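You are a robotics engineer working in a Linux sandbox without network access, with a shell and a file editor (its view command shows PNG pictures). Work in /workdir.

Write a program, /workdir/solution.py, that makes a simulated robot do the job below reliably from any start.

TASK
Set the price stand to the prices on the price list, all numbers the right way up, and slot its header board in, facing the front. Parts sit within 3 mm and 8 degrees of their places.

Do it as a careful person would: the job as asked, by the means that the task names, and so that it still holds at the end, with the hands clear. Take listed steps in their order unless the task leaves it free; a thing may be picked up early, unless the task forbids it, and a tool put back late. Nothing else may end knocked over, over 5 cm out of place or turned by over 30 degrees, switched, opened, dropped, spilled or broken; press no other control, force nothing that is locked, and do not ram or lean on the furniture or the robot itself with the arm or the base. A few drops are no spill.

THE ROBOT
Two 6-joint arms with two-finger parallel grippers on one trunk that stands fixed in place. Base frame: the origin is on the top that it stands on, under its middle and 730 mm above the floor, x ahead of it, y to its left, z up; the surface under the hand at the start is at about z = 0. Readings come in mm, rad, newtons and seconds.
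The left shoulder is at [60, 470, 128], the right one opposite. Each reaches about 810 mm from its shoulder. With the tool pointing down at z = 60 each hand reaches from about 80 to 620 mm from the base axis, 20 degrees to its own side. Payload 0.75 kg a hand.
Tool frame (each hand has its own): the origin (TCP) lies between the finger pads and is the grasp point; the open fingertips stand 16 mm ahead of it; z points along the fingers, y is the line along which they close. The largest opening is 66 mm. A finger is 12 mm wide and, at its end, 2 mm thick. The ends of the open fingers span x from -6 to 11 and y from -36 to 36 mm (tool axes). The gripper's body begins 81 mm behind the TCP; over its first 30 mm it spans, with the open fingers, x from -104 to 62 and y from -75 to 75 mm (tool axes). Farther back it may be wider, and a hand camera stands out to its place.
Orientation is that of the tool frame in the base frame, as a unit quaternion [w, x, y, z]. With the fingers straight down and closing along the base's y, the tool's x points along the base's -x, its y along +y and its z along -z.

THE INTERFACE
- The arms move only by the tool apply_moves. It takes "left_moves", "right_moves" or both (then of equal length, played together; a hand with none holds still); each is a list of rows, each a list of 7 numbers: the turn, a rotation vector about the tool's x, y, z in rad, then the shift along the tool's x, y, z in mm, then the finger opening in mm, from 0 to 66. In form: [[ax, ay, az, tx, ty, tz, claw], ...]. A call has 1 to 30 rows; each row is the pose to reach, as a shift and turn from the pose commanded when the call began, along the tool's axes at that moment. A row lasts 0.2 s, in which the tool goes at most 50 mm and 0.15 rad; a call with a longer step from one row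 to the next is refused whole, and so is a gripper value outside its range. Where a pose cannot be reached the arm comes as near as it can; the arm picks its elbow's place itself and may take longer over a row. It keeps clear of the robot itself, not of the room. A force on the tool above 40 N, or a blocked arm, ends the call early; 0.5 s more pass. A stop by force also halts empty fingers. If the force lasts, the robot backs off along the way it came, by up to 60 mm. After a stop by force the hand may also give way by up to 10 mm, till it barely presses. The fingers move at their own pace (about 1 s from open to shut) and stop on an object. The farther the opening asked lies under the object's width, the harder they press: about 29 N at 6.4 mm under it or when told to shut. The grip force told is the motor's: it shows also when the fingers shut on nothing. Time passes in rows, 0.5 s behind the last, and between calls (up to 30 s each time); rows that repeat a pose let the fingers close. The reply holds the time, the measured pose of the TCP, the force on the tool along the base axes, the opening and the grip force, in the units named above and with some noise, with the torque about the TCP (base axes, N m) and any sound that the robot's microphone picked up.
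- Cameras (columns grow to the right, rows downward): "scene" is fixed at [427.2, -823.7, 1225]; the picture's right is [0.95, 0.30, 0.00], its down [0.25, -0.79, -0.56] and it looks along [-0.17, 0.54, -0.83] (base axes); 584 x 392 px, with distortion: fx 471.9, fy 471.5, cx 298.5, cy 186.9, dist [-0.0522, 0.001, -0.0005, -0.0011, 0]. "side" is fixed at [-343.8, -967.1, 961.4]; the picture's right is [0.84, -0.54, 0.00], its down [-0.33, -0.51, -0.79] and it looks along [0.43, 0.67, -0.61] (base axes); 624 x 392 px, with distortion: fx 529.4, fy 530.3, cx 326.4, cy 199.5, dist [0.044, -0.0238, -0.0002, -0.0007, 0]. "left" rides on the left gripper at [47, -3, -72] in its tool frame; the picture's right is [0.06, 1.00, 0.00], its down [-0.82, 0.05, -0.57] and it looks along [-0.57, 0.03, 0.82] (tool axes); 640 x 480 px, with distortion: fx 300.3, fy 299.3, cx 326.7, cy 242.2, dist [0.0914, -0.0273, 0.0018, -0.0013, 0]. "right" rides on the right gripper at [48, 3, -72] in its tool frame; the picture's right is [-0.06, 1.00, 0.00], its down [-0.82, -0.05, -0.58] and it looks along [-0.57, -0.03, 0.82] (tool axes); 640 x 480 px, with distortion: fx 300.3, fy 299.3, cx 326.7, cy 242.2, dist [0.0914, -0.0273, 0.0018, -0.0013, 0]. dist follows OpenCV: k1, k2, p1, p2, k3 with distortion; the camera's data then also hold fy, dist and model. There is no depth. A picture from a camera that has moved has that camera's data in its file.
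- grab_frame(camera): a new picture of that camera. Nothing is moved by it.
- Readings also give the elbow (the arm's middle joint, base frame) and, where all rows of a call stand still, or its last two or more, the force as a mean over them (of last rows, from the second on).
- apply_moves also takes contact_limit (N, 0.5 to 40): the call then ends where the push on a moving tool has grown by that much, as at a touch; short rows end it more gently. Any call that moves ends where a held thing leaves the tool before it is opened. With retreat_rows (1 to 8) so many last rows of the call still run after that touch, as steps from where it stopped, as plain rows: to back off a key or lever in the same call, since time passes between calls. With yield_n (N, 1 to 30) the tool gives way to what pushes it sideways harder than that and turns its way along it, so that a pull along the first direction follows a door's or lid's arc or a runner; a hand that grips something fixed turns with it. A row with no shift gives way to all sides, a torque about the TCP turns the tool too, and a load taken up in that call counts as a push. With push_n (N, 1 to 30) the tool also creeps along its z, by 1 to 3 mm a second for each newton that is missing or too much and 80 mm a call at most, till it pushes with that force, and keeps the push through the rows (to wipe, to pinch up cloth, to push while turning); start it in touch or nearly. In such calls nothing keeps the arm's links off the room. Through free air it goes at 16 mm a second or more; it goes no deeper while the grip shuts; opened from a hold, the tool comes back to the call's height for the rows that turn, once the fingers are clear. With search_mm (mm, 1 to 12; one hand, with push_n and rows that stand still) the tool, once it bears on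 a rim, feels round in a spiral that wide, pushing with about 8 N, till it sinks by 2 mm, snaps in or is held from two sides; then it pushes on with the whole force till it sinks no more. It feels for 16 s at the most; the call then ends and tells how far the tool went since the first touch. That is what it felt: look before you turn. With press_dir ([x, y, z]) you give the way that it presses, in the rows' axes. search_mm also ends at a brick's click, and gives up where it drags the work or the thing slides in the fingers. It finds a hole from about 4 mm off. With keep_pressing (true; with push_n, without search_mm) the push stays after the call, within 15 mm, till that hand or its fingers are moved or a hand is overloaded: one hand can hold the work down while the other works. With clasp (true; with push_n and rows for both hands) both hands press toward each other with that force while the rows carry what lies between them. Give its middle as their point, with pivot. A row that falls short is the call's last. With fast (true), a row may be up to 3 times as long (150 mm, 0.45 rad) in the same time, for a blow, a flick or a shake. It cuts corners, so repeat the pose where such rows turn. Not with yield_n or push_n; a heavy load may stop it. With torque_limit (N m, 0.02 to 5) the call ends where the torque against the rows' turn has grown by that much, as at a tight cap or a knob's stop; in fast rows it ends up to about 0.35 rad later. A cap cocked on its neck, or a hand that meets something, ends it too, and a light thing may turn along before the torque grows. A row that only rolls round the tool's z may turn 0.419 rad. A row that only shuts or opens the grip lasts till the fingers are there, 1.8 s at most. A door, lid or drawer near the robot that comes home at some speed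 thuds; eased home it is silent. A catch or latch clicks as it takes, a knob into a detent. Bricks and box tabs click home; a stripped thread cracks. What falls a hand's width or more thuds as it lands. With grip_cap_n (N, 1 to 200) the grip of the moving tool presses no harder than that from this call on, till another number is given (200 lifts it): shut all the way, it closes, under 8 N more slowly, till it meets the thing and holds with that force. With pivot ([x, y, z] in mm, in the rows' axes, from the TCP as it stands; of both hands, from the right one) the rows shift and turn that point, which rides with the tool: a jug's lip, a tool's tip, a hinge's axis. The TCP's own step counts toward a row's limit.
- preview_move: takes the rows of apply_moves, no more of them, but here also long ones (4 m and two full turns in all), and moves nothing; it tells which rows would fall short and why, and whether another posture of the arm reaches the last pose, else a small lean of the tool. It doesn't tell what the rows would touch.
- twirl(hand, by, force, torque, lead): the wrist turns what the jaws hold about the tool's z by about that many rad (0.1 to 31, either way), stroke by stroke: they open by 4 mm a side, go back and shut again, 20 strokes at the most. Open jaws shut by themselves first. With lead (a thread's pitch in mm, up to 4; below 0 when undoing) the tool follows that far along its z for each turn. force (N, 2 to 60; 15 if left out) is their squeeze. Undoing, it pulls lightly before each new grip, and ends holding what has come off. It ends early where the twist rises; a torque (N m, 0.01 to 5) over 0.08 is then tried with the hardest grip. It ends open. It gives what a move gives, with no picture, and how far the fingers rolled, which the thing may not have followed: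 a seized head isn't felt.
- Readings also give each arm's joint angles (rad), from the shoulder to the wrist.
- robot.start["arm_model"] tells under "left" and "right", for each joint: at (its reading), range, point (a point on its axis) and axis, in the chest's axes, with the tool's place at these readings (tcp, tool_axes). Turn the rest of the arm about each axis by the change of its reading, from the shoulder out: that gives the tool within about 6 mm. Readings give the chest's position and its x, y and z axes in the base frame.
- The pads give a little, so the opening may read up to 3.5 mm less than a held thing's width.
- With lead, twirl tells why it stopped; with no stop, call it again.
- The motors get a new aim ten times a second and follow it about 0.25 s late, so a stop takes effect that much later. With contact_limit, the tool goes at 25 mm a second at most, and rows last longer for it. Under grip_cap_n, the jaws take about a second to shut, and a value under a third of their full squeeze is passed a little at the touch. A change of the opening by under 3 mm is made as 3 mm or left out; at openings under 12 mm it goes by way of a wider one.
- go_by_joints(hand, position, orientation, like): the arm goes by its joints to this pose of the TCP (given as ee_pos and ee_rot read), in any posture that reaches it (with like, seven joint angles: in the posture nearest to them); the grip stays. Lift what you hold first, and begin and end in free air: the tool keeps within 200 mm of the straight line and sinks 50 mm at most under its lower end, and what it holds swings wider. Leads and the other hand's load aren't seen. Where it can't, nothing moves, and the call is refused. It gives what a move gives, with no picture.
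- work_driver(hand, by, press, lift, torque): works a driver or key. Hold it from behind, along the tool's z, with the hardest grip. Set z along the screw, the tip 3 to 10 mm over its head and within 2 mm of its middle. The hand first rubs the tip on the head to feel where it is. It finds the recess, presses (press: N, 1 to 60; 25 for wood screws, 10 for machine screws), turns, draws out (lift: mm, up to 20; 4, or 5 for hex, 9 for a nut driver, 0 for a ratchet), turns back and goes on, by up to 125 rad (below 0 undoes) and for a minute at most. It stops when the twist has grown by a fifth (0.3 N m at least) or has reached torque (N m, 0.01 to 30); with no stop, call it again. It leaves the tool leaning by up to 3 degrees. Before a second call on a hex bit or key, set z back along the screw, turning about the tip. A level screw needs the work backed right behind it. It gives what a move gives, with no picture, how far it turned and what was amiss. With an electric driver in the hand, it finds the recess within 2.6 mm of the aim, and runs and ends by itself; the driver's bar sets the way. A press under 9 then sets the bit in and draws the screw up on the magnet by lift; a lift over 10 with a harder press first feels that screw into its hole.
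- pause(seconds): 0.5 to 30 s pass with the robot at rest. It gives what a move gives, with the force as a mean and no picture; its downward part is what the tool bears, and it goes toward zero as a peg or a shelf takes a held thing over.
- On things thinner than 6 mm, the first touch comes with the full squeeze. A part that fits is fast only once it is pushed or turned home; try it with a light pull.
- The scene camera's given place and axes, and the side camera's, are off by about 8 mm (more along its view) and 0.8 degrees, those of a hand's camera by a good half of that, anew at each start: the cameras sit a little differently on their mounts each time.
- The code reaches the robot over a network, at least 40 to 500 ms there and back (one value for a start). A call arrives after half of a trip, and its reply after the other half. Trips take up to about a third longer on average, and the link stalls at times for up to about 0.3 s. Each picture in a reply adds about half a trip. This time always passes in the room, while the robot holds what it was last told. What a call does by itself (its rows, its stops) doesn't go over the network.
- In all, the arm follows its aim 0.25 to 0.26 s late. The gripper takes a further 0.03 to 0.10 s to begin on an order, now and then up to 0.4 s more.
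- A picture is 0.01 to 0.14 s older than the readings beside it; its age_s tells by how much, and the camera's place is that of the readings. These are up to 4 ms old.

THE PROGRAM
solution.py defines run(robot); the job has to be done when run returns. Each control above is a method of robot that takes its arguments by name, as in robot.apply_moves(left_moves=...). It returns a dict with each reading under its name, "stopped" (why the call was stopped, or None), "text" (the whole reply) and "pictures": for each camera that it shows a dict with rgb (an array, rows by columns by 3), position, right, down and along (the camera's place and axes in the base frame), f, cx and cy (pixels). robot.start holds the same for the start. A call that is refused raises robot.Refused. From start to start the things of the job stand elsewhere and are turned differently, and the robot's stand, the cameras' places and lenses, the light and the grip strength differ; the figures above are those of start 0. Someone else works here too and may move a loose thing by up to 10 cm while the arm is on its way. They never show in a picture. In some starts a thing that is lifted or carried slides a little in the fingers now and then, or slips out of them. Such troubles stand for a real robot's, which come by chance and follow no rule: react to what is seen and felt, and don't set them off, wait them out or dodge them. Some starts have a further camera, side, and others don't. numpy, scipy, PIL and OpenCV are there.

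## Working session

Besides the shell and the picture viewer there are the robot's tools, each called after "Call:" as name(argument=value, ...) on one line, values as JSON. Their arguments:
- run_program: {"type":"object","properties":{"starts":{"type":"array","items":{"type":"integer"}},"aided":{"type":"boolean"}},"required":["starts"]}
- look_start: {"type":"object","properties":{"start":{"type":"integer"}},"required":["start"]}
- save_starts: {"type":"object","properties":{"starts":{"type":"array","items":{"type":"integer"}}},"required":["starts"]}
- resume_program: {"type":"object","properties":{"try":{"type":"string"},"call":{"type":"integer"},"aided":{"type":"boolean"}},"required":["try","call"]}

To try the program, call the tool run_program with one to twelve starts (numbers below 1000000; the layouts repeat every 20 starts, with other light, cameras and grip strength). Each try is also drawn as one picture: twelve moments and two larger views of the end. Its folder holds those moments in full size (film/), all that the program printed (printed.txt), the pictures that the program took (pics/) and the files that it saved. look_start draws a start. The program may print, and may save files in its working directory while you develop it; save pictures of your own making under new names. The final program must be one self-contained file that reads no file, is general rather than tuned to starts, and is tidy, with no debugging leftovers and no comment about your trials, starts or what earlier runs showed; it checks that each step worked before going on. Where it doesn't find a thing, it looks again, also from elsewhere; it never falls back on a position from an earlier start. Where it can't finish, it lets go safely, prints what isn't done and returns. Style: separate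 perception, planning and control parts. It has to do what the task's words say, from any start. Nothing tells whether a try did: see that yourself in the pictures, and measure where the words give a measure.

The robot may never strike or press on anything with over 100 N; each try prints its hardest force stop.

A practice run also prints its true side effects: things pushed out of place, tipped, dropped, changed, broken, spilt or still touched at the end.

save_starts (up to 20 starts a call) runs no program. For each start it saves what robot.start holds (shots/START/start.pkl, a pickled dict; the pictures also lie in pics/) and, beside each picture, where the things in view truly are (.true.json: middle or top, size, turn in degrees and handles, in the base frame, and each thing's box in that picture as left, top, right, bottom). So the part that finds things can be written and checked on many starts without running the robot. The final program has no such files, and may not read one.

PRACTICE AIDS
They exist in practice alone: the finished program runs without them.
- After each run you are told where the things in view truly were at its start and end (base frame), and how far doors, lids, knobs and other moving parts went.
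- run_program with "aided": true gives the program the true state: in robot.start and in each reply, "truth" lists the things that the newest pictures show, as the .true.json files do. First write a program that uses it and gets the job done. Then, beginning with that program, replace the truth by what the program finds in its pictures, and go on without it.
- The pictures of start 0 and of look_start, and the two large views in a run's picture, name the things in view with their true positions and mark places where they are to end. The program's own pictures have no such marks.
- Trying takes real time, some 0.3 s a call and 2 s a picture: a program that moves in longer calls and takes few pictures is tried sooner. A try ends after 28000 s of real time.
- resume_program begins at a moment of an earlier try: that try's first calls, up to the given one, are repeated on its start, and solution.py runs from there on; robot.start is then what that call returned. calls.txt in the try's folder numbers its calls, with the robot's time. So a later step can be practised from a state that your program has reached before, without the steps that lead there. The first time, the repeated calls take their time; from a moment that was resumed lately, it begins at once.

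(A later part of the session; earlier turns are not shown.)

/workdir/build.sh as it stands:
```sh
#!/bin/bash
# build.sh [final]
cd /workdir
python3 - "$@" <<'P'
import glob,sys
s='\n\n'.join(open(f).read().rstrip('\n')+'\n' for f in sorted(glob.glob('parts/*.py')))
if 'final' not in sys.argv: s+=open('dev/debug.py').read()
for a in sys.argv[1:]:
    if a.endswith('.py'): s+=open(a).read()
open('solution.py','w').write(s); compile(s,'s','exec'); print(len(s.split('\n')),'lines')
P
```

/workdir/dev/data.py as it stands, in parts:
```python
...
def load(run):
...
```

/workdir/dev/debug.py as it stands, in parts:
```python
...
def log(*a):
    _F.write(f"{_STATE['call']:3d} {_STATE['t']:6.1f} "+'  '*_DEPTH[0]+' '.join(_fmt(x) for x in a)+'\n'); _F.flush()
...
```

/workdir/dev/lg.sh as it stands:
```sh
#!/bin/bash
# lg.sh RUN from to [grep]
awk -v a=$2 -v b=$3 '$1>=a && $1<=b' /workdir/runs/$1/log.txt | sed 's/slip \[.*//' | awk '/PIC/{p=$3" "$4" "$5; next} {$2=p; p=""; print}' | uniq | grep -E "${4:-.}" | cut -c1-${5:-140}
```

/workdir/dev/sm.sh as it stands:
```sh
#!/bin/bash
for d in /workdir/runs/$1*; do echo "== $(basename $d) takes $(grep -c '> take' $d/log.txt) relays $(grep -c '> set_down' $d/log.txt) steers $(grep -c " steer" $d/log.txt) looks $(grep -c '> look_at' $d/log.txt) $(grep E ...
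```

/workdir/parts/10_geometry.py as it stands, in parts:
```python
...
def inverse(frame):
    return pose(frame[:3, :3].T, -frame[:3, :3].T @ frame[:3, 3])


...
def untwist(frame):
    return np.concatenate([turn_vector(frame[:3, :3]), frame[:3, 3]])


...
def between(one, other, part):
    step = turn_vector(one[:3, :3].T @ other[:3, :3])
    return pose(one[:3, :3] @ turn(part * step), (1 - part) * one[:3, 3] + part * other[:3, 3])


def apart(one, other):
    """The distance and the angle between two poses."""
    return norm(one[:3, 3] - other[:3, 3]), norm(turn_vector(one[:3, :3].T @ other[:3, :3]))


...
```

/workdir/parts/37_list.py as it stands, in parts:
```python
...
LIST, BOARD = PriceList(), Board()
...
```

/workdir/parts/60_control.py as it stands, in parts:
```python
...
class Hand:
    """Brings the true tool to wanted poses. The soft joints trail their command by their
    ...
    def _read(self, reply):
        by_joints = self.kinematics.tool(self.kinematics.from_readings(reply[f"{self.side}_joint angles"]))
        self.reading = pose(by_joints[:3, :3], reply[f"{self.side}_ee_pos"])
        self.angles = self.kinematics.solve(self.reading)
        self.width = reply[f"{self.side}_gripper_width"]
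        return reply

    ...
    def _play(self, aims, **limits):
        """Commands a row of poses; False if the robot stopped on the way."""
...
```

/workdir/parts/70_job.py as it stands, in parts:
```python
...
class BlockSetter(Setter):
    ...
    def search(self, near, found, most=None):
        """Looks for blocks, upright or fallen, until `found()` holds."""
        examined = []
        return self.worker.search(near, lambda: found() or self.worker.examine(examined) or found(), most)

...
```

Call:
run_program(starts=[303,305,306,307])

```text
start 303: the program ran to its end; ended at 730 s after 313 calls; force stops 0; side effects: none; picture: runs/018_start303/film.png
truly, at the start (base frame, mm): price stand middle [336.0, 52.0, 28.0], turned -79.0 degrees; number two block middle [176.0, -160.0, 16.0], turned -122.0 degrees; number seven block middle [402.0, -104.0, 16.0], turned -2.0 degrees; number zero block middle [231.0, -217.0, 16.0], turned -88.0 degrees; number three block middle [169.0, 281.0, 16.0], turned -46.0 degrees; number two block middle [170.0, 196.0, 16.0], turned -171.0 degrees; number zero block middle [167.0, -67.0, 16.0], turned 18.0 degrees; number eight block middle [319.0, 227.0, 16.0], turned -81.0 degrees; number six block middle [262.0, 214.0, 16.0], turned 47.0 degrees; number zero block middle [206.0, 375.0, 16.0], turned 0.0 degrees; number one block middle [327.0, -236.0, 16.0], turned -8.0 degrees; number zero block middle [443.0, 227.0, 16.0], turned 174.0 degrees; number eight block middle [292.0, -132.0, 16.0], turned -128.0 degrees; number zero block middle [444.0, -115.0, 16.0], turned -113.0 degrees; header board middle [427.0, -226.0, 39.0], turned -98.0 degrees; number nine block middle [345.0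, -115.0, 16.0], turned -89.0 degrees
truly, at the end (base frame, mm): price stand middle [336.0, 52.0, 28.0], turned -79.0 degrees; number two block middle [254.0, 28.0, 25.0], turned -79.0 degrees; number seven block middle [261.0, -2.0, 25.0], turned -79.0 degrees; number zero block middle [314.0, -24.0, 34.0], turned -79.0 degrees; number three block middle [302.0, 37.0, 34.0], turned -79.0 degrees; number two block middle [308.0, 7.0, 34.0], turned -79.0 degrees; number zero block middle [396.0, 55.0, 52.0], turned -79.0 degrees; number eight block middle [402.0, 25.0, 52.0], turned -79.0 degrees; number six block middle [355.0, 16.0, 43.0], turned -78.0 degrees; number zero block middle [407.0, -6.0, 52.0], turned -79.0 degrees; number one block middle [390.0, 86.0, 52.0], turned -78.0 degrees; number zero block middle [361.0, -14.0, 43.0], turned -79.0 degrees; number eight block middle [348.0, 46.0, 43.0], turned -79.0 degrees; number zero block middle [266.0, -33.0, 25.0], turned -79.0 degrees; header board middle [431.0, 70.0, 75.0], turned -79.0 degrees; white bonbon middle [300.0, -417.0, 14.0], turned -89.0 degrees

start 305: the program ran to its end; ended at 680 s after 311 calls; force stops 0; side effects: none; picture: runs/018_start305/film.png
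truly, at the start (base frame, mm): price stand middle [291.0, 90.0, 28.0], turned -83.0 degrees; number two block middle [104.0, -149.0, 16.0], turned -78.0 degrees; number seven block middle [179.0, -95.0, 16.0], turned -21.0 degrees; number zero block middle [370.0, -211.0, 16.0], turned -65.0 degrees; number three block middle [174.0, 319.0, 16.0], turned -51.0 degrees; number two block middle [396.0, 310.0, 16.0], turned -172.0 degrees; number zero block middle [230.0, -62.0, 16.0], turned 5.0 degrees; number eight block middle [376.0, 259.0, 16.0], turned -50.0 degrees; number six block middle [129.0, 128.0, 16.0], turned -19.0 degrees; number zero block middle [127.0, 255.0, 16.0], turned 27.0 degrees; number one block middle [246.0, -163.0, 16.0], turned 15.0 degrees; number zero block middle [327.0, 308.0, 16.0], turned -174.0 degrees; number eight block middle [299.0, -68.0, 16.0], turned -93.0 degrees; number zero block middle [424.0, -100.0, 16.0], turned -106.0 degrees; header board middle [515.0, -130.0, 39.0], turned -115.0 degrees; number nine block middle [345.0, -65.0, 16.0], turned -89.0 degrees
truly, at the end (base frame, mm): price stand middle [291.0, 90.0, 28.0], turned -83.0 degrees; number two block middle [208.0, 71.0, 25.0], turned -83.0 degrees; number seven block middle [212.0, 40.0, 25.0], turned -83.0 degrees; number zero block middle [311.0, 22.0, 43.0], turned -82.0 degrees; number three block middle [256.0, 78.0, 34.0], turned -83.0 degrees; number two block middle [259.0, 46.0, 34.0], turned -82.0 degrees; number zero block middle [263.0, 16.0, 34.0], turned -83.0 degrees; number eight block middle [355.0, 59.0, 52.0], turned -83.0 degrees; number six block middle [307.0, 53.0, 43.0], turned -83.0 degrees; number zero block middle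 [359.0, 28.0, 52.0], turned -83.0 degrees; number one block middle [347.0, 120.0, 52.0], turned -83.0 degrees; number zero block middle [351.0, 90.0, 52.0], turned -83.0 degrees; number eight block middle [303.0, 83.0, 43.0], turned -83.0 degrees; number zero block middle [216.0, 10.0, 25.0], turned -82.0 degrees; header board middle [387.0, 102.0, 75.0], turned -83.0 degrees; heart bonbon middle [300.0, -423.0, 14.0], turned -87.0 degrees

start 306: the program ran to its end; ended at 550 s after 258 calls; force stops 0; side effects: none; picture: runs/018_start306/film.png
truly, at the start (base frame, mm): price stand middle [343.0, 0.0, 28.0], turned -102.0 degrees; number two block middle [134.0, -284.0, 16.0], turned -105.0 degrees; number seven block middle [299.0, -226.0, 16.0], turned 2.0 degrees; number zero block middle [190.0, -271.0, 16.0], turned -105.0 degrees; number three block middle [388.0, 311.0, 16.0], turned -60.0 degrees; number two block middle [286.0, 181.0, 16.0], turned 139.0 degrees; number zero block middle [113.0, -96.0, 16.0], turned 0.0 degrees; number eight block middle [452.0, 177.0, 16.0], turned -88.0 degrees; number six block middle [180.0, 152.0, 16.0], turned -18.0 degrees; number zero block middle [101.0, 270.0, 16.0], turned 19.0 degrees; number one block middle [163.0, -120.0, 16.0], turned -18.0 degrees; number zero block middle [398.0, 235.0, 16.0], turned -168.0 degrees; number eight block middle [173.0, -59.0, 16.0], turned -60.0 degrees; number zero block middle [355.0, -226.0, 16.0], turned -110.0 degrees; header board middle [436.0, -271.0, 39.0], turned -89.0 degrees; number four block middle [285.0, 225.0, 16.0], turned -2.0 degrees
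truly, at the end (base frame, mm): price stand middle [343.0, 0.0, 28.0], turned -102.0 degrees; number two block middle [258.0, 10.0, 25.0], turned -102.0 degrees; number seven block middle [253.0, -21.0, 25.0], turned -102.0 degrees; number zero block middle [246.0, -52.0, 25.0], turned -102.0 degrees; number three block middle [305.0, 0.0, 34.0], turned -101.0 degrees; number two block middle [299.0, -30.0, 34.0], turned -102.0 degrees; number zero block middle [387.0, -80.0, 52.0], turned -102.0 degrees; number eight block middle [393.0, -50.0, 52.0], turned -101.0 degrees; number six block middle [346.0, -40.0, 43.0], turned -102.0 degrees; number zero block middle [340.0, -70.0, 43.0], turned -101.0 degrees; number one block middle [406.0, 10.0, 52.0], turned -102.0 degrees; number zero block middle [400.0, -20.0, 52.0], turned -101.0 degrees; number eight block middle [352.0, -10.0, 43.0], turned -102.0 degrees; number zero block middle [293.0, -61.0, 34.0], turned -102.0 degrees; header board middle [434.0, -289.0, 45.0], turned -89.0 degrees; header holder middle [434.0, -272.0, 9.0], turned -89.0 degrees
Traceback (most recent call last):
  File "solution.py", line 2713, in run
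    try: _run(_Robot(robot))
         ~~~~^^^^^^^^^^^^^^^
  File "solution.py", line 2617, in run
    board.run()
    ~~~~~~~~~^^
  File "solution.py", line 2597, in run
    self.take()
    ~~~~~~~~~^^
  File "solution.py", line 2656, in g
    try: r=f(self,*a,**k)
           ~^^^^^^^^^^^^^
  File "solution.py", line 2523, in take
    place = scene.fixtures[BOARD].place
            ~~~~~~~~~~~~~~^^^^^^^
KeyError: <<run_path>.Board object at 0x7f31d5b092b0>

start 307: the program ran to its end; ended at 737 s after 301 calls; force stops 0; side effects: none; picture: runs/018_start307/film.png
truly, at the start (base frame, mm): price stand middle [345.0, 5.0, 28.0], turned 171.0 degrees; number two block middle [177.0, -250.0, 16.0], turned -118.0 degrees; number seven block middle [285.0, -216.0, 16.0], turned 22.0 degrees; number zero block middle [300.0, -325.0, 16.0], turned -61.0 degrees; number three block middle [360.0, 276.0, 16.0], turned -87.0 degrees; number two block middle [156.0, 34.0, 16.0], turned 160.0 degrees; number zero block middle [172.0, -73.0, 16.0], turned 23.0 degrees; number eight block middle [351.0, 164.0, 16.0], turned -95.0 degrees; number six block middle [113.0, 81.0, 16.0], turned 40.0 degrees; number zero block middle [179.0, 296.0, 16.0], turned 42.0 degrees; number one block middle [240.0, -230.0, 16.0], turned 14.0 degrees; number zero block middle [347.0, 213.0, 16.0], turned 138.0 degrees; number eight block middle [193.0, -153.0, 16.0], turned -78.0 degrees; number zero block middle [330.0, -227.0, 16.0], turned -96.0 degrees; header board middle [422.0, -240.0, 39.0], turned -100.0 degrees; number four block middle [285.0, 225.0, 16.0], turned -2.0 degrees
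truly, at the end (base frame, mm): price stand middle [345.0, 5.0, 28.0], turned 171.0 degrees; number two block middle [349.0, 91.0, 25.0], turned 171.0 degrees; number seven block middle [319.0, 95.0, 25.0], turned 172.0 degrees; number zero block middle [289.0, 100.0, 25.0], turned 171.0 degrees; number three block middle [342.0, 43.0, 34.0], turned 172.0 degrees; number two block middle [312.0, 48.0, 34.0], turned 171.0 degrees; number zero block middle [281.0, 52.0, 34.0], turned 171.0 degrees; number eight block middle [297.0, -47.0, 52.0], turned 172.0 degrees; number six block middle [305.0, 0.0, 43.0], turned 172.0 degrees; number zero block middle [267.0, -43.0, 52.0], turned 172.0 degrees; number one block middle [358.0, -56.0, 52.0], turned 171.0 degrees; number zero block middle [328.0, -52.0, 52.0], turned 171.0 degrees; number eight block middle [335.0, -5.0, 43.0], turned 172.0 degrees; number zero block middle [274.0, 5.0, 43.0], turned 172.0 degrees; header board middle [330.0, -90.0, 75.0], turned 171.0 degrees; white bonbon middle [300.0, -411.0, 14.0], turned -81.0 degrees
```

```bash
cd /workdir; dev/sm.sh 018; dev/lg.sh 018_start306 245 260 | tail -50
```

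```text
== 018_start303 takes 15 relays 1 steers 87 looks 4 313  730.2 END cpu 60.88
== 018_start305 takes 15 relays 1 steers 78 looks 7 311  679.6 END cpu 62.90
== 018_start306 takes 15 relays 0 steers 66 looks 2 258  549.9 END cpu 57.76
      1 257  548.3   STOPPED apply_moves stopped in row 5 (right hand): the held thing left the tool; the commanded pose is now the measured one
      1 257  548.3   REMARK stopped in row 5 (right hand): the held thing left the tool; the commanded pose is now the measured one
      1 258  549.9   !!! Dropped
      1 258  549.9 Traceback (most recent call last):
      1 KeyError: <<run_path>.Board object at 0x7f31d5b092b0>
== 018_start307 takes 15 relays 1 steers 73 looks 3 301  736.5 END cpu 61.02
245  < block_in_hole [3 0] = False
245  block track 8 None
245  < block_in_hole [3 1] = False
245  block track 0 None
245  < block_in_hole [3 2] = False
245  block track 1 None
245  < block_in_hole [3 3] = False
245  > look_at [296.9, -30.2, 46.6] [0.3, -0.1, -0.9] 180
246  . follow r P(294.0,-32.8,155.1 yaw-180.0 tilt175.0) err [-0.7, 0.3, -1.4] 0.43 F [-5.0, -9.0, -3.0] w 65.90
247 PIC 51 right sees price stand 9
247  < look_at = True cpu1.0
247  block track 2 Fit(88/88 P(0.7,-86.3,186.9 yaw-173.7 tilt141.0)) [1.3, -0.5, -0.1, 0.0, 0.3, -0.3] 0.99
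247  < block_in_hole [1 1] = True
247  block track 3 Fit(78/78 P(31.9,-83.1,190.1 yaw-173.8 tilt140.9)) [1.2, 0.2, 0.6, -0.5, 0.5, -1.0] 0.99
247  < block_in_hole [1 2] = True
247  block track 6 Fit(88/88 P(-6.5,-44.9,210.2 yaw-174.0 tilt139.4)) [-0.2, -1.2, -0.3, 0.6, -0.5, -0.4] 0.99
247  < block_in_hole [2 1] = True
247  block track 8 Fit(81/81 P(24.9,-40.9,214.0 yaw-173.4 tilt140.4)) [0.7, -0.0, -0.1, -0.2, 0.7, -1.1] 0.99
247  < block_in_hole [2 2] = True
247  block track 0 Fit(76/76 P(-43.3,-5.4,232.6 yaw-173.2 tilt139.9)) [0.1, 0.3, -0.1, -0.2, 0.8, -0.8] 0.98
247  < block_in_hole [3 0] = True
247  block track 8 Fit(89/89 P(-13.3,-2.1,234.6 yaw-174.0 tilt139.6)) [-0.0, -0.6, 0.2, 0.6, 0.3, -0.5] 0.98
247  < block_in_hole [3 1] = True
247  block track 0 Fit(81/82 P(18.2,1.4,238.0 yaw-174.2 tilt139.9)) [0.2, 0.1, 0.9, -0.3, 0.9, -1.2] 0.99
247  < block_in_hole [3 2] = True
247  block track 1 Fit(84/85 P(48.6,4.9,240.3 yaw-174.0 tilt139.9)) [0.3, -0.2, 0.5, 0.0, 0.8, -1.1] 0.98
247  < block_in_hole [3 3] = True
247  < choose = None
247  > take
247  > look_at [435.1, -271.0, 42.7] [0.7, 0.0, -0.7] 230
248  . follow r P(377.6,-272.5,189.1 yaw-180.0 tilt160.0) err [-1.0, 0.5, 0.7] 0.07 F [7.0, 7.0, 2.0] w 65.90
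249 PIC 52 right sees header board
249  < look_at = True
249  < plan [87 items] = T(G(R P(34.3,0.0,50.4 yaw180.0 tilt170.0) o30.0 c0.29) o30.0 c0.79 via None)
249  > straddle right P(435.7,-270.9,7.7 yaw-88.9 tilt1.0) G(R P(34.3,0.0,50.4 yaw180.0 tilt170.0) o30.0 c0.29) [0.0, 0.0, 1.0]
250  . follow r P(435.5,-305.2,108.1 yaw91.3 tilt169.9) err [-1.8, -0.8, -0.3] 0.30 F [-9.0, -2.0, -1.0] w 29.80
251 PIC 53 right sees
252  . follow r P(435.0,-305.2,98.1 yaw91.2 tilt169.9) err [-0.5, -0.3, 0.4] 0.27 F [0.0, 1.0, 4.0] w 29.80
253  . follow r P(435.0,-305.2,58.1 yaw91.2 tilt169.9) err [-0.1, -1.0, 0.1] 0.32 F [-0.0, 1.0, 4.0] w 29.80
254  . steer r P(435.0,-305.2,58.1 yaw91.2 tilt169.9) err [-0.7, -0.5, -0.2] 0.43 F [-8.0, -3.0, 0.0] w 29.80
255  < straddle = None
256  . follow r P(433.7,-305.7,92.2 yaw91.0 tilt170.2) err [-1.1, -0.6, -1.3] 0.35 F [1.0, -1.0, -6.0] w 3.80
256  < take = None
256  > insert right
257  STOPPED apply_moves stopped in row 5 (right hand): the held thing left the tool; the commanded pose is now the measured one
257  REMARK stopped in row 5 (right hand): the held thing left the tool; the commanded pose is now the measured one
258  !!! Dropped
258  > take
258  Traceback (most recent call last):
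258  END cpu 57.76
```

View /workdir/runs/018_start306/film.png

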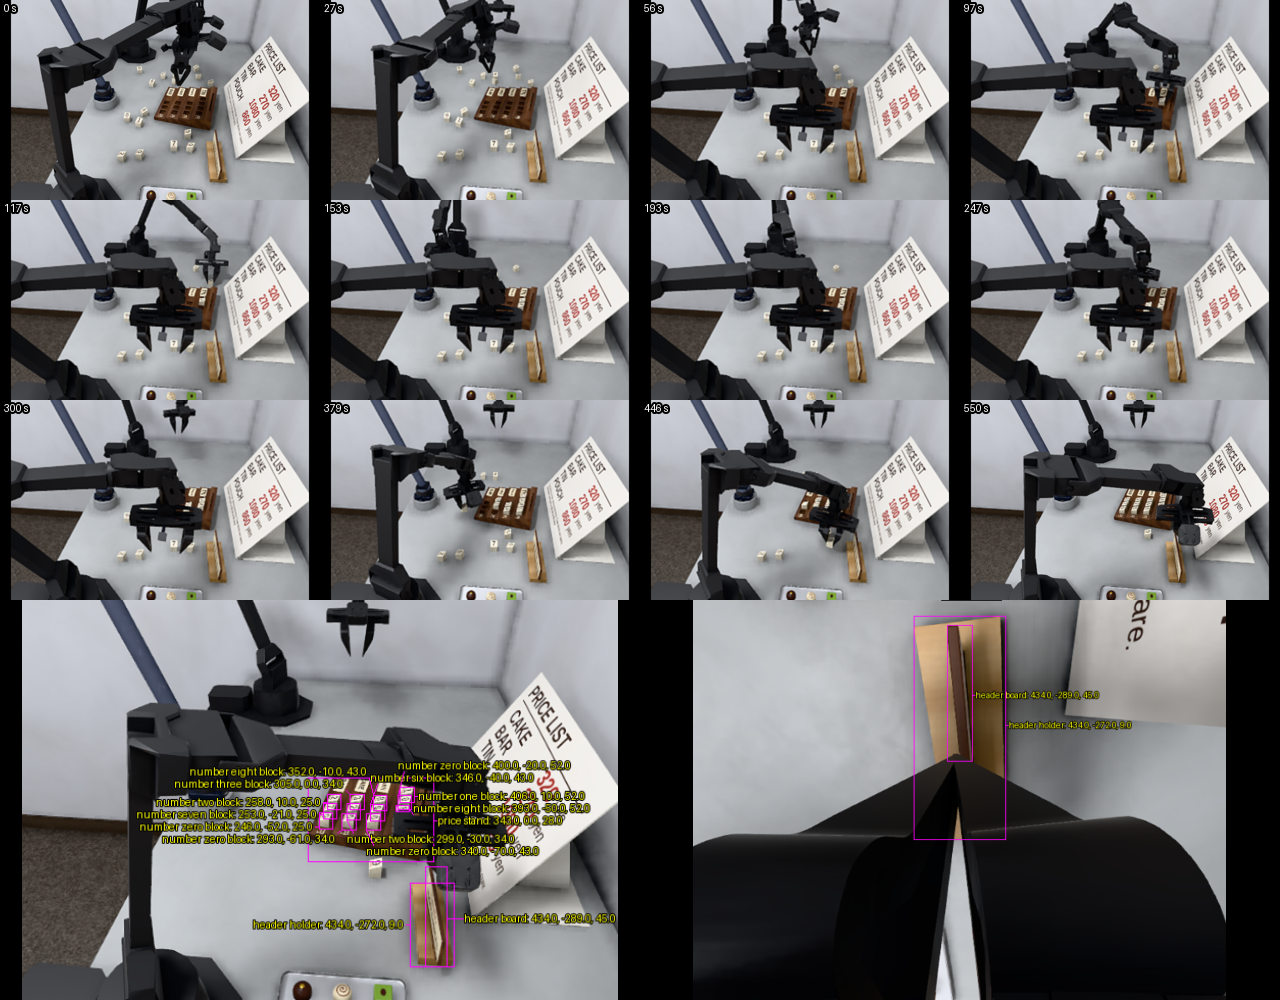

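```bash
cd /workdir && for r in runs/01[2-8]_*; do if grep -q straddle $r/log.txt 2>/dev/null; then echo "== $r"; grep -E "< plan|in_hand" $r/log.txt | head -4 | cut -c12-230 | sed 's/measure_load \(left\|right\) = P([^)]*)//'; fi; done; python3 - <<'E'
import pickle,numpy as np
c=pickle.load(open('/workdir/runs/018_start306/calls.pkl','rb'))['calls']
for n,k,r in c[-4:]:
    print(n,np.round(k.get('right_moves',[[0]])[:7],2).tolist(),{a:r[a] for a in('time_s','right_ee_pos','right_gripper_width','right_grasp_force')},[a for a in r if 'sound' in a])
E
```

```text
== runs/014_start123
  < plan [G(R P(2.4,0.0,51.0 yaw180.0 tilt180.0) o30 c0.02) G(R P(-2.4,0.0,51.0 yaw-0.0 tilt180.0) o30 c0.02) G(R P(-4.3,0.0,50.4 yaw-0.0 tilt170.0) o30 c0.11) G(R P(0.5,0.0,51.2 yaw180.0 tilt170.0) o30 c0.11) G(R P(-0.
== runs/014_start130
  < plan [G(R P(2.4,0.0,51.0 yaw180.0 tilt180.0) o30 c0.02) G(R P(-2.4,0.0,51.0 yaw-0.0 tilt180.0) o30 c0.02) G(R P(-4.3,0.0,50.4 yaw-0.0 tilt170.0) o30 c0.11) G(R P(0.5,0.0,51.2 yaw180.0 tilt170.0) o30 c0.11) G(R P(-0.
== runs/015_start123
  < plan [88 items] = T(G(R P(37.6,0.0,48.3 yaw180.0 tilt150.0) o30 c0.98) o30 c3.08 via None) 
  <  in_hand P(7.2,-0.2,59.7 yaw179.7 tilt146.1) rel [-0.3, -4.4, 0.4, 2.8, -1.5, 26.0] 
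  <  in_hand P(7.5,-0.1,59.9 yaw179.5 tilt146.1) rel [-0.2, -0.2, -0.3, 0.8, 0.6, 6.0] 
  <  in_hand P(9.8,0.3,60.0 yaw179.4 tilt149.3) rel [0.6, 3.9, -0.2, -1.1, 1.9, -6.6] 
== runs/015_start130
  < plan [94 items] = T(G(R P(61.0,0.0,49.5 yaw180.0 tilt160.0) o30 c0.98) o30 c2.64 via P(330.0,0.0,130.0 yaw-90.0 tilt0.0)) cpu1.7
    <  in_hand P(41.4,0.3,66.1 yaw-179.9 tilt160.2) rel [-0.3, -0.1, -82.8, 15.2, -84.8, 71.5] cpu1.1
  <  in_hand P(50.9,0.4,56.9 yaw0.3 tilt170.7) rel [0.3, -0.9, -0.3, 1.6, -0.4, 32.3] 
  <  in_hand P(50.8,0.1,56.4 yaw0.2 tilt170.7) rel [-0.5, 0.0, 0.4, -0.9, 0.1, 5.6] 
== runs/016_start203
  < plan [88 items] = T(G(R P(37.6,0.0,48.3 yaw180.0 tilt150.0) o30 c0.98) o30 c3.04 via None) 
  <  in_hand P(10.7,-0.1,57.7 yaw-179.9 tilt149.7) rel [0.3, -0.2, 0.4, -1.8, -0.9, 36.9] cpu1.2
  <  in_hand P(10.9,0.1,58.8 yaw-179.9 tilt149.7) rel [0.4, -0.1, -0.2, 0.4, 0.3, 5.0] cpu1.0
  <  in_hand P(9.7,-0.1,58.7 yaw180.0 tilt147.9) rel [-0.2, -2.4, 0.1, 2.3, 0.2, 27.5] cpu1.2
== runs/016_start204
  < plan [93 items] = T(G(R P(61.0,0.0,49.5 yaw180.0 tilt160.0) o30 c0.98) o30 c2.66 via P(330.0,0.0,130.0 yaw-90.0 tilt0.0)) cpu2.0
    <  in_hand P(44.3,-0.4,62.9 yaw179.8 tilt160.8) rel [1.1, 0.2, -97.6, -25.0, -134.0, 71.7] 
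  <  in_hand P(50.1,0.1,60.1 yaw0.2 tilt168.5) rel [-0.1, 1.2, -0.0, 0.7, -0.5, 28.3] 
  <  in_hand P(50.3,0.1,60.7 yaw0.2 tilt168.9) rel [0.2, -0.1, -0.5, 0.1, 1.8, 3.0] 
== runs/016_start207
  < plan [87 items] = T(G(R P(2.4,0.0,51.0 yaw180.0 tilt180.0) o30 c0.02) o30 c0.08 via None) 
  <  in_hand P(3.0,-0.1,48.9 yaw-180.0 tilt179.9) rel [-0.2, -0.2, -0.1, 1.2, -0.8, 33.1] 
  <  in_hand P(2.6,-0.3,48.9 yaw-179.9 tilt179.8) rel [0.4, 0.1, -0.2, -0.2, 0.0, 32.5] 
  <  in_hand P(2.8,-0.3,48.8 yaw-180.0 tilt179.7) rel [0.5, -0.1, 0.1, -0.4, -0.1, 31.5] cpu1.1
== runs/016_start209
  < plan [90 items] = T(G(R P(36.0,0.0,49.5 yaw180.0 tilt160.0) o30 c0.55) o30 c1.85 via None) 
  <  in_hand P(18.4,0.0,56.4 yaw-179.9 tilt159.8) rel [0.9, -0.1, -0.1, 0.6, 1.1, 46.7] cpu1.2
  <  in_hand P(18.5,0.0,57.6 yaw-179.8 tilt159.9) rel [-0.3, -0.4, 0.6, -0.2, -0.7, 5.2] cpu1.0
  <  in_hand P(18.6,0.1,56.4 yaw-179.9 tilt159.7) rel [-0.1, -0.7, -0.3, 2.5, 1.7, 29.9] cpu1.1
== runs/016_start212
  < plan [79 items] = T(G(R P(37.6,0.0,48.3 yaw180.0 tilt150.0) o30 c1.06) o30 c2.46 via None) 
  <  in_hand P(11.0,-0.2,56.8 yaw-179.9 tilt150.6) rel [-0.3, 0.0, 0.2, 1.7, -0.9, 28.9] cpu1.5
  <  in_hand P(10.5,-0.1,57.0 yaw179.7 tilt150.6) rel [0.2, -0.4, -0.1, 0.7, 0.8, 4.9] cpu1.2
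  <  in_hand P(11.8,0.2,56.2 yaw-180.0 tilt151.8) rel [0.2, 0.2, -0.1, 0.2, 1.8, 37.6] cpu1.2
== runs/018_start303
  < plan [88 items] = T(G(R P(37.6,0.0,48.3 yaw180.0 tilt150.0) o30.0 c0.98) o30.0 c3.04 via None) 
  <  in_hand P(10.7,-0.0,58.6 yaw180.0 tilt150.0) rel [0.5, -0.1, 0.0, 0.9, 1.5, 35.6] cpu1.5
  <  in_hand P(10.8,0.2,59.0 yaw179.9 tilt150.1) rel [0.2, 0.0, 0.1, -0.4, 1.2, 7.4] cpu1.4
  <  in_hand P(10.7,0.2,59.0 yaw-179.7 tilt150.2) rel [0.6, 0.5, 0.5, -0.5, -0.0, -10.9] cpu1.4
== runs/018_start305
  < plan [48 items] = T(G(R P(37.6,0.0,48.3 yaw180.0 tilt150.0) o30.0 c0.97) o30.0 c2.65 via None) 
  <  in_hand P(9.8,-0.2,58.3 yaw-179.9 tilt150.4) rel [-0.1, -0.1, -0.2, -1.2, -0.6, 29.8] cpu1.6
  <  in_hand P(9.5,-0.2,59.0 yaw179.9 tilt150.4) rel [0.3, -0.1, 0.3, 0.4, 0.8, 6.1] cpu1.3
  <  in_hand P(9.6,-0.2,59.2 yaw179.6 tilt150.4) rel [0.7, 0.3, -0.2, -0.9, 0.8, -11.4] cpu1.3
== runs/018_start306
  < plan [87 items] = T(G(R P(34.3,0.0,50.4 yaw180.0 tilt170.0) o30.0 c0.29) o30.0 c0.79 via None) 
== runs/018_start307
  < plan [88 items] = T(G(R P(2.4,0.0,51.0 yaw180.0 tilt180.0) o30.0 c0.02) o30.0 c0.08 via None) 
  <  in_hand P(4.5,-0.1,49.2 yaw-180.0 tilt179.9) rel [-0.1, -0.0, -0.2, -0.2, 0.2, 31.5] cpu1.5
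  <  in_hand P(4.4,0.0,48.9 yaw-180.0 tilt179.8) rel [-0.3, 0.1, 0.4, -0.4, -0.8, 5.9] cpu1.5
  <  in_hand P(4.4,0.1,48.9 yaw-179.8 tilt179.9) rel [-0.3, 0.0, 0.1, -0.4, -0.3, -12.2] cpu1.3
apply_moves [[0.0, 0.0, 0.0, 0.0, 0.0, 0.0, 0.0], [0.0, 0.0, 0.0, 0.0, 0.0, 0.0, 0.0], [0.0, 0.0, 0.0, 0.0, 0.0, 0.0, 0.0], [0.0, 0.0, 0.0, 0.0, 0.0, 0.0, 0.0]] {'time_s': 544.4, 'right_ee_pos': [435.8, -307.6, 54.8], 'right_gripper_width': 3.8, 'right_grasp_force': 32.6} []
apply_moves [[-0.02, 0.0, -0.0, 1.21, 0.46, -11.47, 0.0], [-0.02, 0.0, -0.0, 2.52, 0.37, -22.11, 0.0], [-0.02, -0.0, -0.0, 4.26, 0.2, -32.75, 0.0], [-0.02, -0.0, -0.0, 5.31, 0.13, -39.12, 0.0], [-0.02, -0.0, -0.0, 5.79, 0.06, -42.1, 0.0], [-0.02, -0.0, -0.0, 5.99, 0.03, -43.38, 0.0], [-0.02, -0.0, -0.0, 5.99, 0.03, -43.38, 0.0]] {'time_s': 546.3, 'right_ee_pos': [434.4, -308.3, 88.5], 'right_gripper_width': 3.8, 'right_grasp_force': 32.3} []
apply_moves [[0.01, -0.0, 0.0, 1.64, -0.91, -13.75, 0.0], [0.0, -0.0, 0.0, 4.07, -0.72, -28.68, 0.0], [0.02, -0.01, 0.02, 22.2, -0.14, -18.03, 0.0], [0.02, -0.01, 0.03, 41.77, 0.83, -15.98, 0.0], [0.02, -0.01, 0.05, 61.33, 1.8, -13.95, 0.0], [0.02, -0.01, 0.07, 80.87, 2.75, -11.93, 0.0], [0.01, -0.01, 0.08, 100.4, 3.69, -9.92, 0.0]] {'time_s': 548.3, 'right_ee_pos': [431.9, -261.3, 121.5], 'right_gripper_width': 0.0, 'right_grasp_force': 24.9} []
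pause [[0]] {'time_s': 549.9, 'right_ee_pos': [431.9, -261.3, 121.5], 'right_gripper_width': 0.0, 'right_grasp_force': 24.9} []
```

```bash
cd /workdir && for r in runs/018_* runs/016_start205; do echo "== $r"; grep -B1 "< measure_load" $r/log.txt | grep "block track" | python3 -c "
import sys,re
for l in sys.stdin:
    m=re.search(r'\[(.*)\]',l)
    if not m: print(l.strip()[:60]); continue
    v=eval('['+m.group(1)+']')
    if max(abs(v[3]),abs(v[4]),abs(v[5]))>2.2 or max(map(abs,v[:3]))>4: print(l[:11],v)
"; done; grep -n -B8 "left the tool" runs/016_start205/log.txt | cut -c1-150 | head -12
```

```text
== runs/018_start303
== runs/018_start305
== runs/018_start306
123  280.5  [-0.1, -1.9, -0.0, 0.5, -0.2, -3.5]
== runs/018_start307
== runs/016_start205
 73  172.6  [0.3, 0.8, 0.1, -0.3, 0.1, -2.3]
216  524.7  [0.5, -0.2, -0.2, 0.2, 0.2, -4.2]
271  705.8  [-0.2, 0.3, 0.0, -0.0, -0.1, -2.6]
279  736.9  [0.4, 0.3, -0.1, 0.0, 0.1, -2.6]
342  949.4  [0.5, 0.7, 0.1, -0.1, 0.2, -4.7]
631-352  990.4         . follow r P(285.0,-400.0,210.0 yaw-90.0 tilt180.0) err [0.2, -0.5, -1.5] 0.26 F [-0.0, 2.0, -5.0] w 20.70
632-353  995.6         . follow l P(284.3,72.4,177.6 yaw90.0 tilt170.0) err [0.7, -0.2, 0.2] 0.19 F [-6.0, 12.0, -4.0] w 65.80
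633-354  995.6         PIC 79 left
634-354  995.6           sees price stand 9 0 slip [-0.0, -0.1, -0.0] [0.3, -0.1, -0.3]
635-354  995.6       < look_at = True 
636-354  995.6     < search = True 
637-354  995.6   < locate = None 
638-355 1001.9   . follow l P(285.0,400.0,210.0 yaw90.0 tilt180.0) err [-0.4, -0.1, 0.4] 0.12 F [6.0, -4.0, 4.0] w 65.80
639:356 1007.8   STOPPED apply_moves stopped in row 24 (right hand): the held thing left the tool; the commanded pose is now the measured one
640:356 1007.8   REMARK stopped in row 24 (right hand): the held thing left the tool; the commanded pose is now the measured one
```

```bash
cd /workdir && cat > dev/p_slip.py <<'E'

_rng=np.random.default_rng(); _play=Hand._play; _SLIP=dict(block=0.008,board=0.0,most=5)
def _play2(self,aims,**limits):
    rate=self.load and _SLIP['board' if self.load.kind is BOARD else 'block']
    k=_rng.geometric(rate) if rate and _SLIP['most'] else 999
    if k>=min(len(aims),20): return _play(self,aims,**limits)
    _SLIP['most']-=1; steps=[]
    for one,other in zip([self.aim]+aims,aims):
        d,a=apart(one,other); n=1+int(max(d/45,a/.145)); steps+=[between(one,other,(j+1)/n) for j in range(n)]
    steps=steps[:k+2]; steps+=[steps[-1]]*(k+9-len(steps))
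    rows=[[*untwist(inverse(self.aim)@a).tolist(),float(self.width+9) if k<=j<k+4 else 0.0] for j,a in enumerate(steps)]
    self._read(self.robot.apply_moves(**{self.side+'_moves':rows})); self.aim=steps[-1]; log('!!! FORCED',self.load.kind,self.tool); self.load=None
    raise Dropped
Hand._play=_play2
E
./build.sh dev/p_slip.py
```

```text
2734 lines
```

Call:
run_program(starts=[400,401,402,408], aided=true)

```text
start 400: the program ran to its end; ended at 1280 s after 671 calls; force stops 0; side effects: none; picture: runs/019_start400/film.png
truly, at the start (base frame, mm): price stand middle [329.0, -97.0, 28.0], turned -78.0 degrees; number two block middle [184.0, -419.0, 16.0], turned -116.0 degrees; number seven block middle [298.0, -343.0, 16.0], turned 0.0 degrees; number zero block middle [335.0, -399.0, 16.0], turned -75.0 degrees; number three block middle [402.0, 139.0, 16.0], turned -47.0 degrees; number two block middle [151.0, -19.0, 16.0], turned 171.0 degrees; number zero block middle [130.0, -197.0, 16.0], turned 35.0 degrees; number eight block middle [393.0, 73.0, 16.0], turned -100.0 degrees; number six block middle [281.0, 70.0, 16.0], turned 38.0 degrees; number zero block middle [109.0, 132.0, 16.0], turned 12.0 degrees; number one block middle [170.0, -329.0, 16.0], turned 18.0 degrees; number zero block middle [455.0, 97.0, 16.0], turned -162.0 degrees; number eight block middle [223.0, -277.0, 16.0], turned -74.0 degrees; number zero block middle [362.0, -324.0, 16.0], turned -123.0 degrees; header board middle [449.0, -383.0, 39.0], turned -95.0 degrees; matcha bonbon middle [356.0, -511.0, 14.0], turned -90.0 degrees
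truly, at the end (base frame, mm): price stand middle [329.0, -97.0, 28.0], turned -78.0 degrees; number two block middle [184.0, -419.0, 16.0], turned -116.0 degrees; number seven block middle [254.0, -153.0, 25.0], turned -78.0 degrees; number zero block middle [389.0, -92.0, 52.0], turned -78.0 degrees; number three block middle [294.0, -112.0, 34.0], turned -78.0 degrees; number two block middle [247.0, -122.0, 25.0], turned -79.0 degrees; number zero block middle [401.0, -153.0, 52.0], turned -78.0 degrees; number eight block middle [395.0, -122.0, 52.0], turned -78.0 degrees; number six block middle [347.0, -132.0, 43.0], turned -78.0 degrees; number zero block middle [90.0, 66.0, 16.0], turned 1.0 degrees; number one block middle [382.0, -62.0, 52.0], turned -78.0 degrees; number zero block middle [186.0, 34.0, 16.0], turned -90.0 degrees; number eight block middle [341.0, -102.0, 43.0], turned -78.0 degrees; number zero block middle [261.0, -183.0, 25.0], turned -78.0 degrees; header board middle [449.0, -383.0, 39.0], turned -95.0 degrees; number four block middle [285.0, 125.0, 16.0], turned -2.0 degrees
Stopped because too many steps have failed. Not done: the 0 in row 2 from the front, place 1 from the right, the 2 in row 2 from the front, place 2 from the right, the 0 in row 3 from the front, place 1 from the right, the header board.

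start 401: the program ran to its end; ended at 1102 s after 481 calls; force stops 0; side effects: bonbon white was pushed out of place; picture: runs/019_start401/film.png
truly, at the start (base frame, mm): price stand middle [355.0, 11.0, 28.0], turned 175.0 degrees; number two block middle [185.0, -182.0, 16.0], turned -98.0 degrees; number seven block middle [274.0, -226.0, 16.0], turned 22.0 degrees; number zero block middle [241.0, -291.0, 16.0], turned -69.0 degrees; number three block middle [158.0, 222.0, 16.0], turned -68.0 degrees; number two block middle [153.0, 86.0, 16.0], turned -161.0 degrees; number zero block middle [199.0, -104.0, 16.0], turned 11.0 degrees; number eight block middle [363.0, 169.0, 16.0], turned -91.0 degrees; number six block middle [202.0, 157.0, 16.0], turned -23.0 degrees; number zero block middle [324.0, 285.0, 16.0], turned -31.0 degrees; number one block middle [225.0, -159.0, 16.0], turned -3.0 degrees; number zero block middle [439.0, 235.0, 16.0], turned -166.0 degrees; number eight block middle [293.0, -159.0, 16.0], turned -124.0 degrees; number zero block middle [330.0, -260.0, 16.0], turned -57.0 degrees; header board middle [433.0, -233.0, 39.0], turned -79.0 degrees; number nine block middle [345.0, -165.0, 16.0], turned -89.0 degrees
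truly, at the end (base frame, mm): price stand middle [354.0, 10.0, 28.0], turned 175.0 degrees; number two block middle [319.0, 51.0, 34.0], turned 175.0 degrees; number seven block middle [323.0, 98.0, 25.0], turned 175.0 degrees; number zero block middle [288.0, 52.0, 34.0], turned 175.0 degrees; number three block middle [349.0, 48.0, 34.0], turned 175.0 degrees; number two block middle [353.0, 96.0, 25.0], turned 175.0 degrees; number zero block middle [284.0, 5.0, 43.0], turned 176.0 degrees; number eight block middle [311.0, -46.0, 52.0], turned 175.0 degrees; number six block middle [315.0, 2.0, 43.0], turned 176.0 degrees; number zero block middle [342.0, -48.0, 52.0], turned 175.0 degrees; number one block middle [372.0, -50.0, 52.0], turned 175.0 degrees; number zero block middle [280.0, -43.0, 52.0], turned 175.0 degrees; number eight block middle [345.0, 0.0, 43.0], turned 175.0 degrees; number zero block middle [291.0, 101.0, 25.0], turned 175.0 degrees; header board middle [347.0, -85.0, 75.0], turned 176.0 degrees; dark bonbon middle [244.0, -411.0, 14.0], turned -92.0 degrees

start 402: the program ran to its end; ended at 1476 s after 575 calls; force stops 0; side effects: none; picture: runs/019_start402/film.png
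truly, at the start (base frame, mm): price stand middle [275.0, -7.0, 28.0], turned -80.0 degrees; number two block middle [126.0, -278.0, 16.0], turned -97.0 degrees; number seven block middle [357.0, -275.0, 16.0], turned -11.0 degrees; number zero block middle [401.0, -326.0, 16.0], turned -96.0 degrees; number three block middle [403.0, 242.0, 16.0], turned -46.0 degrees; number two block middle [269.0, 158.0, 16.0], turned -175.0 degrees; number zero block middle [230.0, -175.0, 16.0], turned -9.0 degrees; number eight block middle [337.0, 174.0, 16.0], turned -86.0 degrees; number six block middle [178.0, 163.0, 16.0], turned 26.0 degrees; number zero block middle [175.0, 271.0, 16.0], turned -9.0 degrees; number one block middle [146.0, -208.0, 16.0], turned -38.0 degrees; number zero block middle [400.0, 150.0, 16.0], turned 172.0 degrees; number eight block middle [298.0, -209.0, 16.0], turned -123.0 degrees; number zero block middle [242.0, -248.0, 16.0], turned -99.0 degrees; header board middle [528.0, -222.0, 39.0], turned -58.0 degrees; price list middle [560.0, 94.0, 133.0], turned -95.0 degrees
truly, at the end (base frame, mm): price stand middle [275.0, -7.0, 28.0], turned -80.0 degrees; number two block middle [246.0, -52.0, 34.0], turned -79.0 degrees; number seven block middle [199.0, -61.0, 25.0], turned -79.0 degrees; number zero block middle [335.0, -4.0, 52.0], turned -80.0 degrees; number three block middle [240.0, -22.0, 34.0], turned -79.0 degrees; number two block middle [193.0, -31.0, 25.0], turned -79.0 degrees; number zero block middle [204.0, -91.0, 25.0], turned -79.0 degrees; number eight block middle [341.0, -35.0, 52.0], turned -80.0 degrees; number six block middle [261.0, 619.0, 11.0], turned 81.0 degrees; number zero block middle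 [299.0, -74.0, 43.0], turned -80.0 degrees; number one block middle [330.0, 26.0, 52.0], turned -80.0 degrees; number zero block middle [346.0, -65.0, 52.0], turned -80.0 degrees; number eight block middle [288.0, -13.0, 43.0], turned -79.0 degrees; number zero block middle [252.0, -83.0, 34.0], turned -79.0 degrees; header board middle [528.0, -222.0, 39.0], turned -58.0 degrees; white bonbon middle [300.0, -411.0, 14.0], turned -81.0 degrees
Stopped because a block is missing or out of reach. Not done: the 6 in row 3 from the front, place 2 from the right, the header board.

start 408: the program ran to its end; ended at 1397 s after 596 calls; force stops 0; side effects: none; picture: runs/019_start408/film.png
truly, at the start (base frame, mm): price stand middle [332.0, -87.0, 28.0], turned -93.0 degrees; number two block middle [281.0, -429.0, 16.0], turned -122.0 degrees; number seven block middle [154.0, -237.0, 16.0], turned -21.0 degrees; number zero block middle [411.0, -257.0, 16.0], turned -89.0 degrees; number three block middle [354.0, 194.0, 16.0], turned -113.0 degrees; number two block middle [276.0, 71.0, 16.0], turned 144.0 degrees; number zero block middle [135.0, -126.0, 16.0], turned -8.0 degrees; number eight block middle [395.0, 73.0, 16.0], turned -104.0 degrees; number six block middle [352.0, 66.0, 16.0], turned 17.0 degrees; number zero block middle [287.0, 179.0, 16.0], turned -24.0 degrees; number one block middle [274.0, -374.0, 16.0], turned -18.0 degrees; number zero block middle [418.0, 140.0, 16.0], turned -176.0 degrees; number eight block middle [280.0, -250.0, 16.0], turned -104.0 degrees; number zero block middle [270.0, -308.0, 16.0], turned -112.0 degrees; header board middle [427.0, -365.0, 39.0], turned -86.0 degrees; number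 four block middle [285.0, 125.0, 16.0], turned -2.0 degrees
truly, at the end (base frame, mm): price stand middle [332.0, -86.0, 28.0], turned -94.0 degrees; number two block middle [292.0, -123.0, 34.0], turned -94.0 degrees; number seven block middle [244.0, -119.0, 25.0], turned -94.0 degrees; number zero block middle [290.0, -154.0, 34.0], turned -94.0 degrees; number three block middle [294.0, -92.0, 34.0], turned -95.0 degrees; number two block middle [246.0, -89.0, 25.0], turned -94.0 degrees; number zero block middle [390.0, -98.0, 52.0], turned -94.0 degrees; number eight block middle [342.0, -95.0, 43.0], turned -94.0 degrees; number six block middle [340.0, -126.0, 43.0], turned -95.0 degrees; number zero block middle [338.0, -157.0, 43.0], turned -94.0 degrees; number one block middle [392.0, -67.0, 52.0], turned -94.0 degrees; number zero block middle [242.0, -151.0, 25.0], turned -94.0 degrees; number eight block middle [388.0, -129.0, 52.0], turned -94.0 degrees; number zero block middle [386.0, -160.0, 52.0], turned -93.0 degrees; header board middle [428.0, -93.0, 75.0], turned -94.0 degrees; white bonbon middle [300.0, -511.0, 14.0], turned -81.0 degrees
```

```bash
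cd /workdir; sed -i 's/head -14/head -${3:-14}/' dev/sm.sh; dev/sm.sh 019 130 24
```

```text
== 019_start400 takes 65 relays 11 steers 90 looks 110 671 1280.2 END cpu 221.28
      1  55  120.2   !!! Setback the block didn't go in
      1  56  125.3     !!! FORCED 8 P(188.1,-95.9,107.2 yaw102.2 tilt150.0)
      1  56  125.3     !!! Dropped
      1 118  264.6   !!! FORCED 8 P(392.3,-127.6,102.3 yaw101.1 tilt179.3)
      1 118  264.6   !!! Dropped
      1 140  325.9   REMARK heard: thud
      1 140  325.9   !!! FORCED stray block P(290.9,-190.0,149.6 yaw-24.9 tilt179.6)
      1 140  325.9   !!! Dropped
      1 209  473.3   !!! FORCED 7 P(251.8,-156.6,59.4 yaw101.4 tilt179.3)
      1 209  473.3   !!! Dropped
      1 224  511.5   !!! FORCED stray block P(241.4,-134.0,66.7 yaw-158.3 tilt151.7)
      1 224  511.5   !!! Dropped
      1 334  761.0   REMARK right hand out of reach, approached as far as the arm can: row 15 (row 15: the arm would meet the robot's body
      1 336  762.6   REMARK right hand out of reach, approached as far as the arm can: row 2 (row 2: the arm would meet the robot's body; 
      3 337  763.4   REMARK right hand out of reach, approached as far as the arm can: row 1 (row 1: the arm would meet the robot's body; 
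      1 341  769.2   !!! Setback the block wasn't gripped
      1 346  777.8     REMARK right hand out of reach, approached as far as the arm can: row 3 (row 3: joint 5 at its end (1 is at the sho
      2 348  779.3     REMARK right hand out of reach, approached as far as the arm can: row 1 (row 1: joint 5 at its end (1 is at the sho
      1 352  782.7   REMARK right hand out of reach, approached as far as the arm can: row 1 (row 1: joint 5 at its end (1 is at the shoul
      1 354  785.5   !!! Setback the block has gone
      1 355  788.2     REMARK right hand out of reach, approached as far as the arm can: row 4 (row 4: joint 5 at its end (1 is at the sho
      4 357  789.7     REMARK right hand out of reach, approached as far as the arm can: row 1 (row 1: joint 5 at its end (1 is at the sho
      2 365  796.1   REMARK right hand out of reach, approached as far as the arm can: row 1 (row 1: joint 5 at its end (1 is at the shoul
      1 383  832.6   !!! Setback the block has gone
== 019_start401 takes 22 relays 5 steers 95 looks 40 481 1102.3 END cpu 126.36
      1  38   90.3   !!! FORCED 0 P(332.9,217.6,84.4 yaw118.3 tilt169.3)
      1  38   90.3   !!! Dropped
      1 175  384.2     !!! FORCED 0 P(288.6,54.3,48.9 yaw-4.7 tilt173.3)
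      1 175  384.2     !!! Dropped
      1 208  475.2   REMARK heard: thud
      1 253  567.5     !!! FORCED 8 P(345.2,0.5,56.3 yaw175.2 tilt171.9)
      1 253  567.5     !!! Dropped
== 019_start402 takes 21 relays 4 steers 84 looks 101 575 1475.5 END cpu 204.43
      1  58  134.0     !!! FORCED 6 P(298.2,-47.5,60.4 yaw99.7 tilt173.0)
      1  58  134.0     !!! Dropped
      1  63  158.5     REMARK heard: thud
      1  95  251.1   !!! FORCED 1 P(333.0,20.4,84.7 yaw100.4 tilt172.9)
      1  95  251.1   !!! Dropped
      1 133  351.0   !!! FORCED 0 P(348.8,17.1,108.7 yaw83.0 tilt174.5)
      1 133  351.0   !!! Dropped
      1 271  700.4   !!! FORCED 2 P(269.4,132.5,95.4 yaw17.2 tilt174.5)
      1 271  700.4   !!! Dropped
      1 301  763.7     !!! FORCED 3 P(242.3,-25.0,47.8 yaw99.5 tilt179.2)
      1 301  763.7     !!! Dropped
      1 574 1470.8 !!! Stuck a block is missing or out of reach
== 019_start408 takes 27 relays 9 steers 113 looks 76 596 1397.1 END cpu 174.28
      1  38   91.1   !!! FORCED 3 P(327.4,70.0,76.5 yaw-105.3 tilt166.6)
      1  38   91.1   !!! Dropped
      1  93  222.8   !!! Setback the block has gone
      1 166  373.5   !!! FORCED 2 P(246.5,-84.2,44.7 yaw-93.8 tilt165.2)
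      1 166  373.5   !!! Dropped
      1 255  573.2   !!! FORCED 7 P(153.4,-237.2,54.8 yaw158.0 tilt179.6)
      1 255  573.2   !!! Dropped
      1 348  776.1   REMARK heard: thud
      1 477 1112.6   !!! FORCED stray block P(402.0,155.2,43.3 yaw-135.4 tilt147.6)
      1 477 1112.6   !!! Dropped
      1 494 1158.9   !!! FORCED stray block P(406.3,164.8,61.7 yaw89.0 tilt127.5)
      1 494 1158.9   !!! Dropped
```

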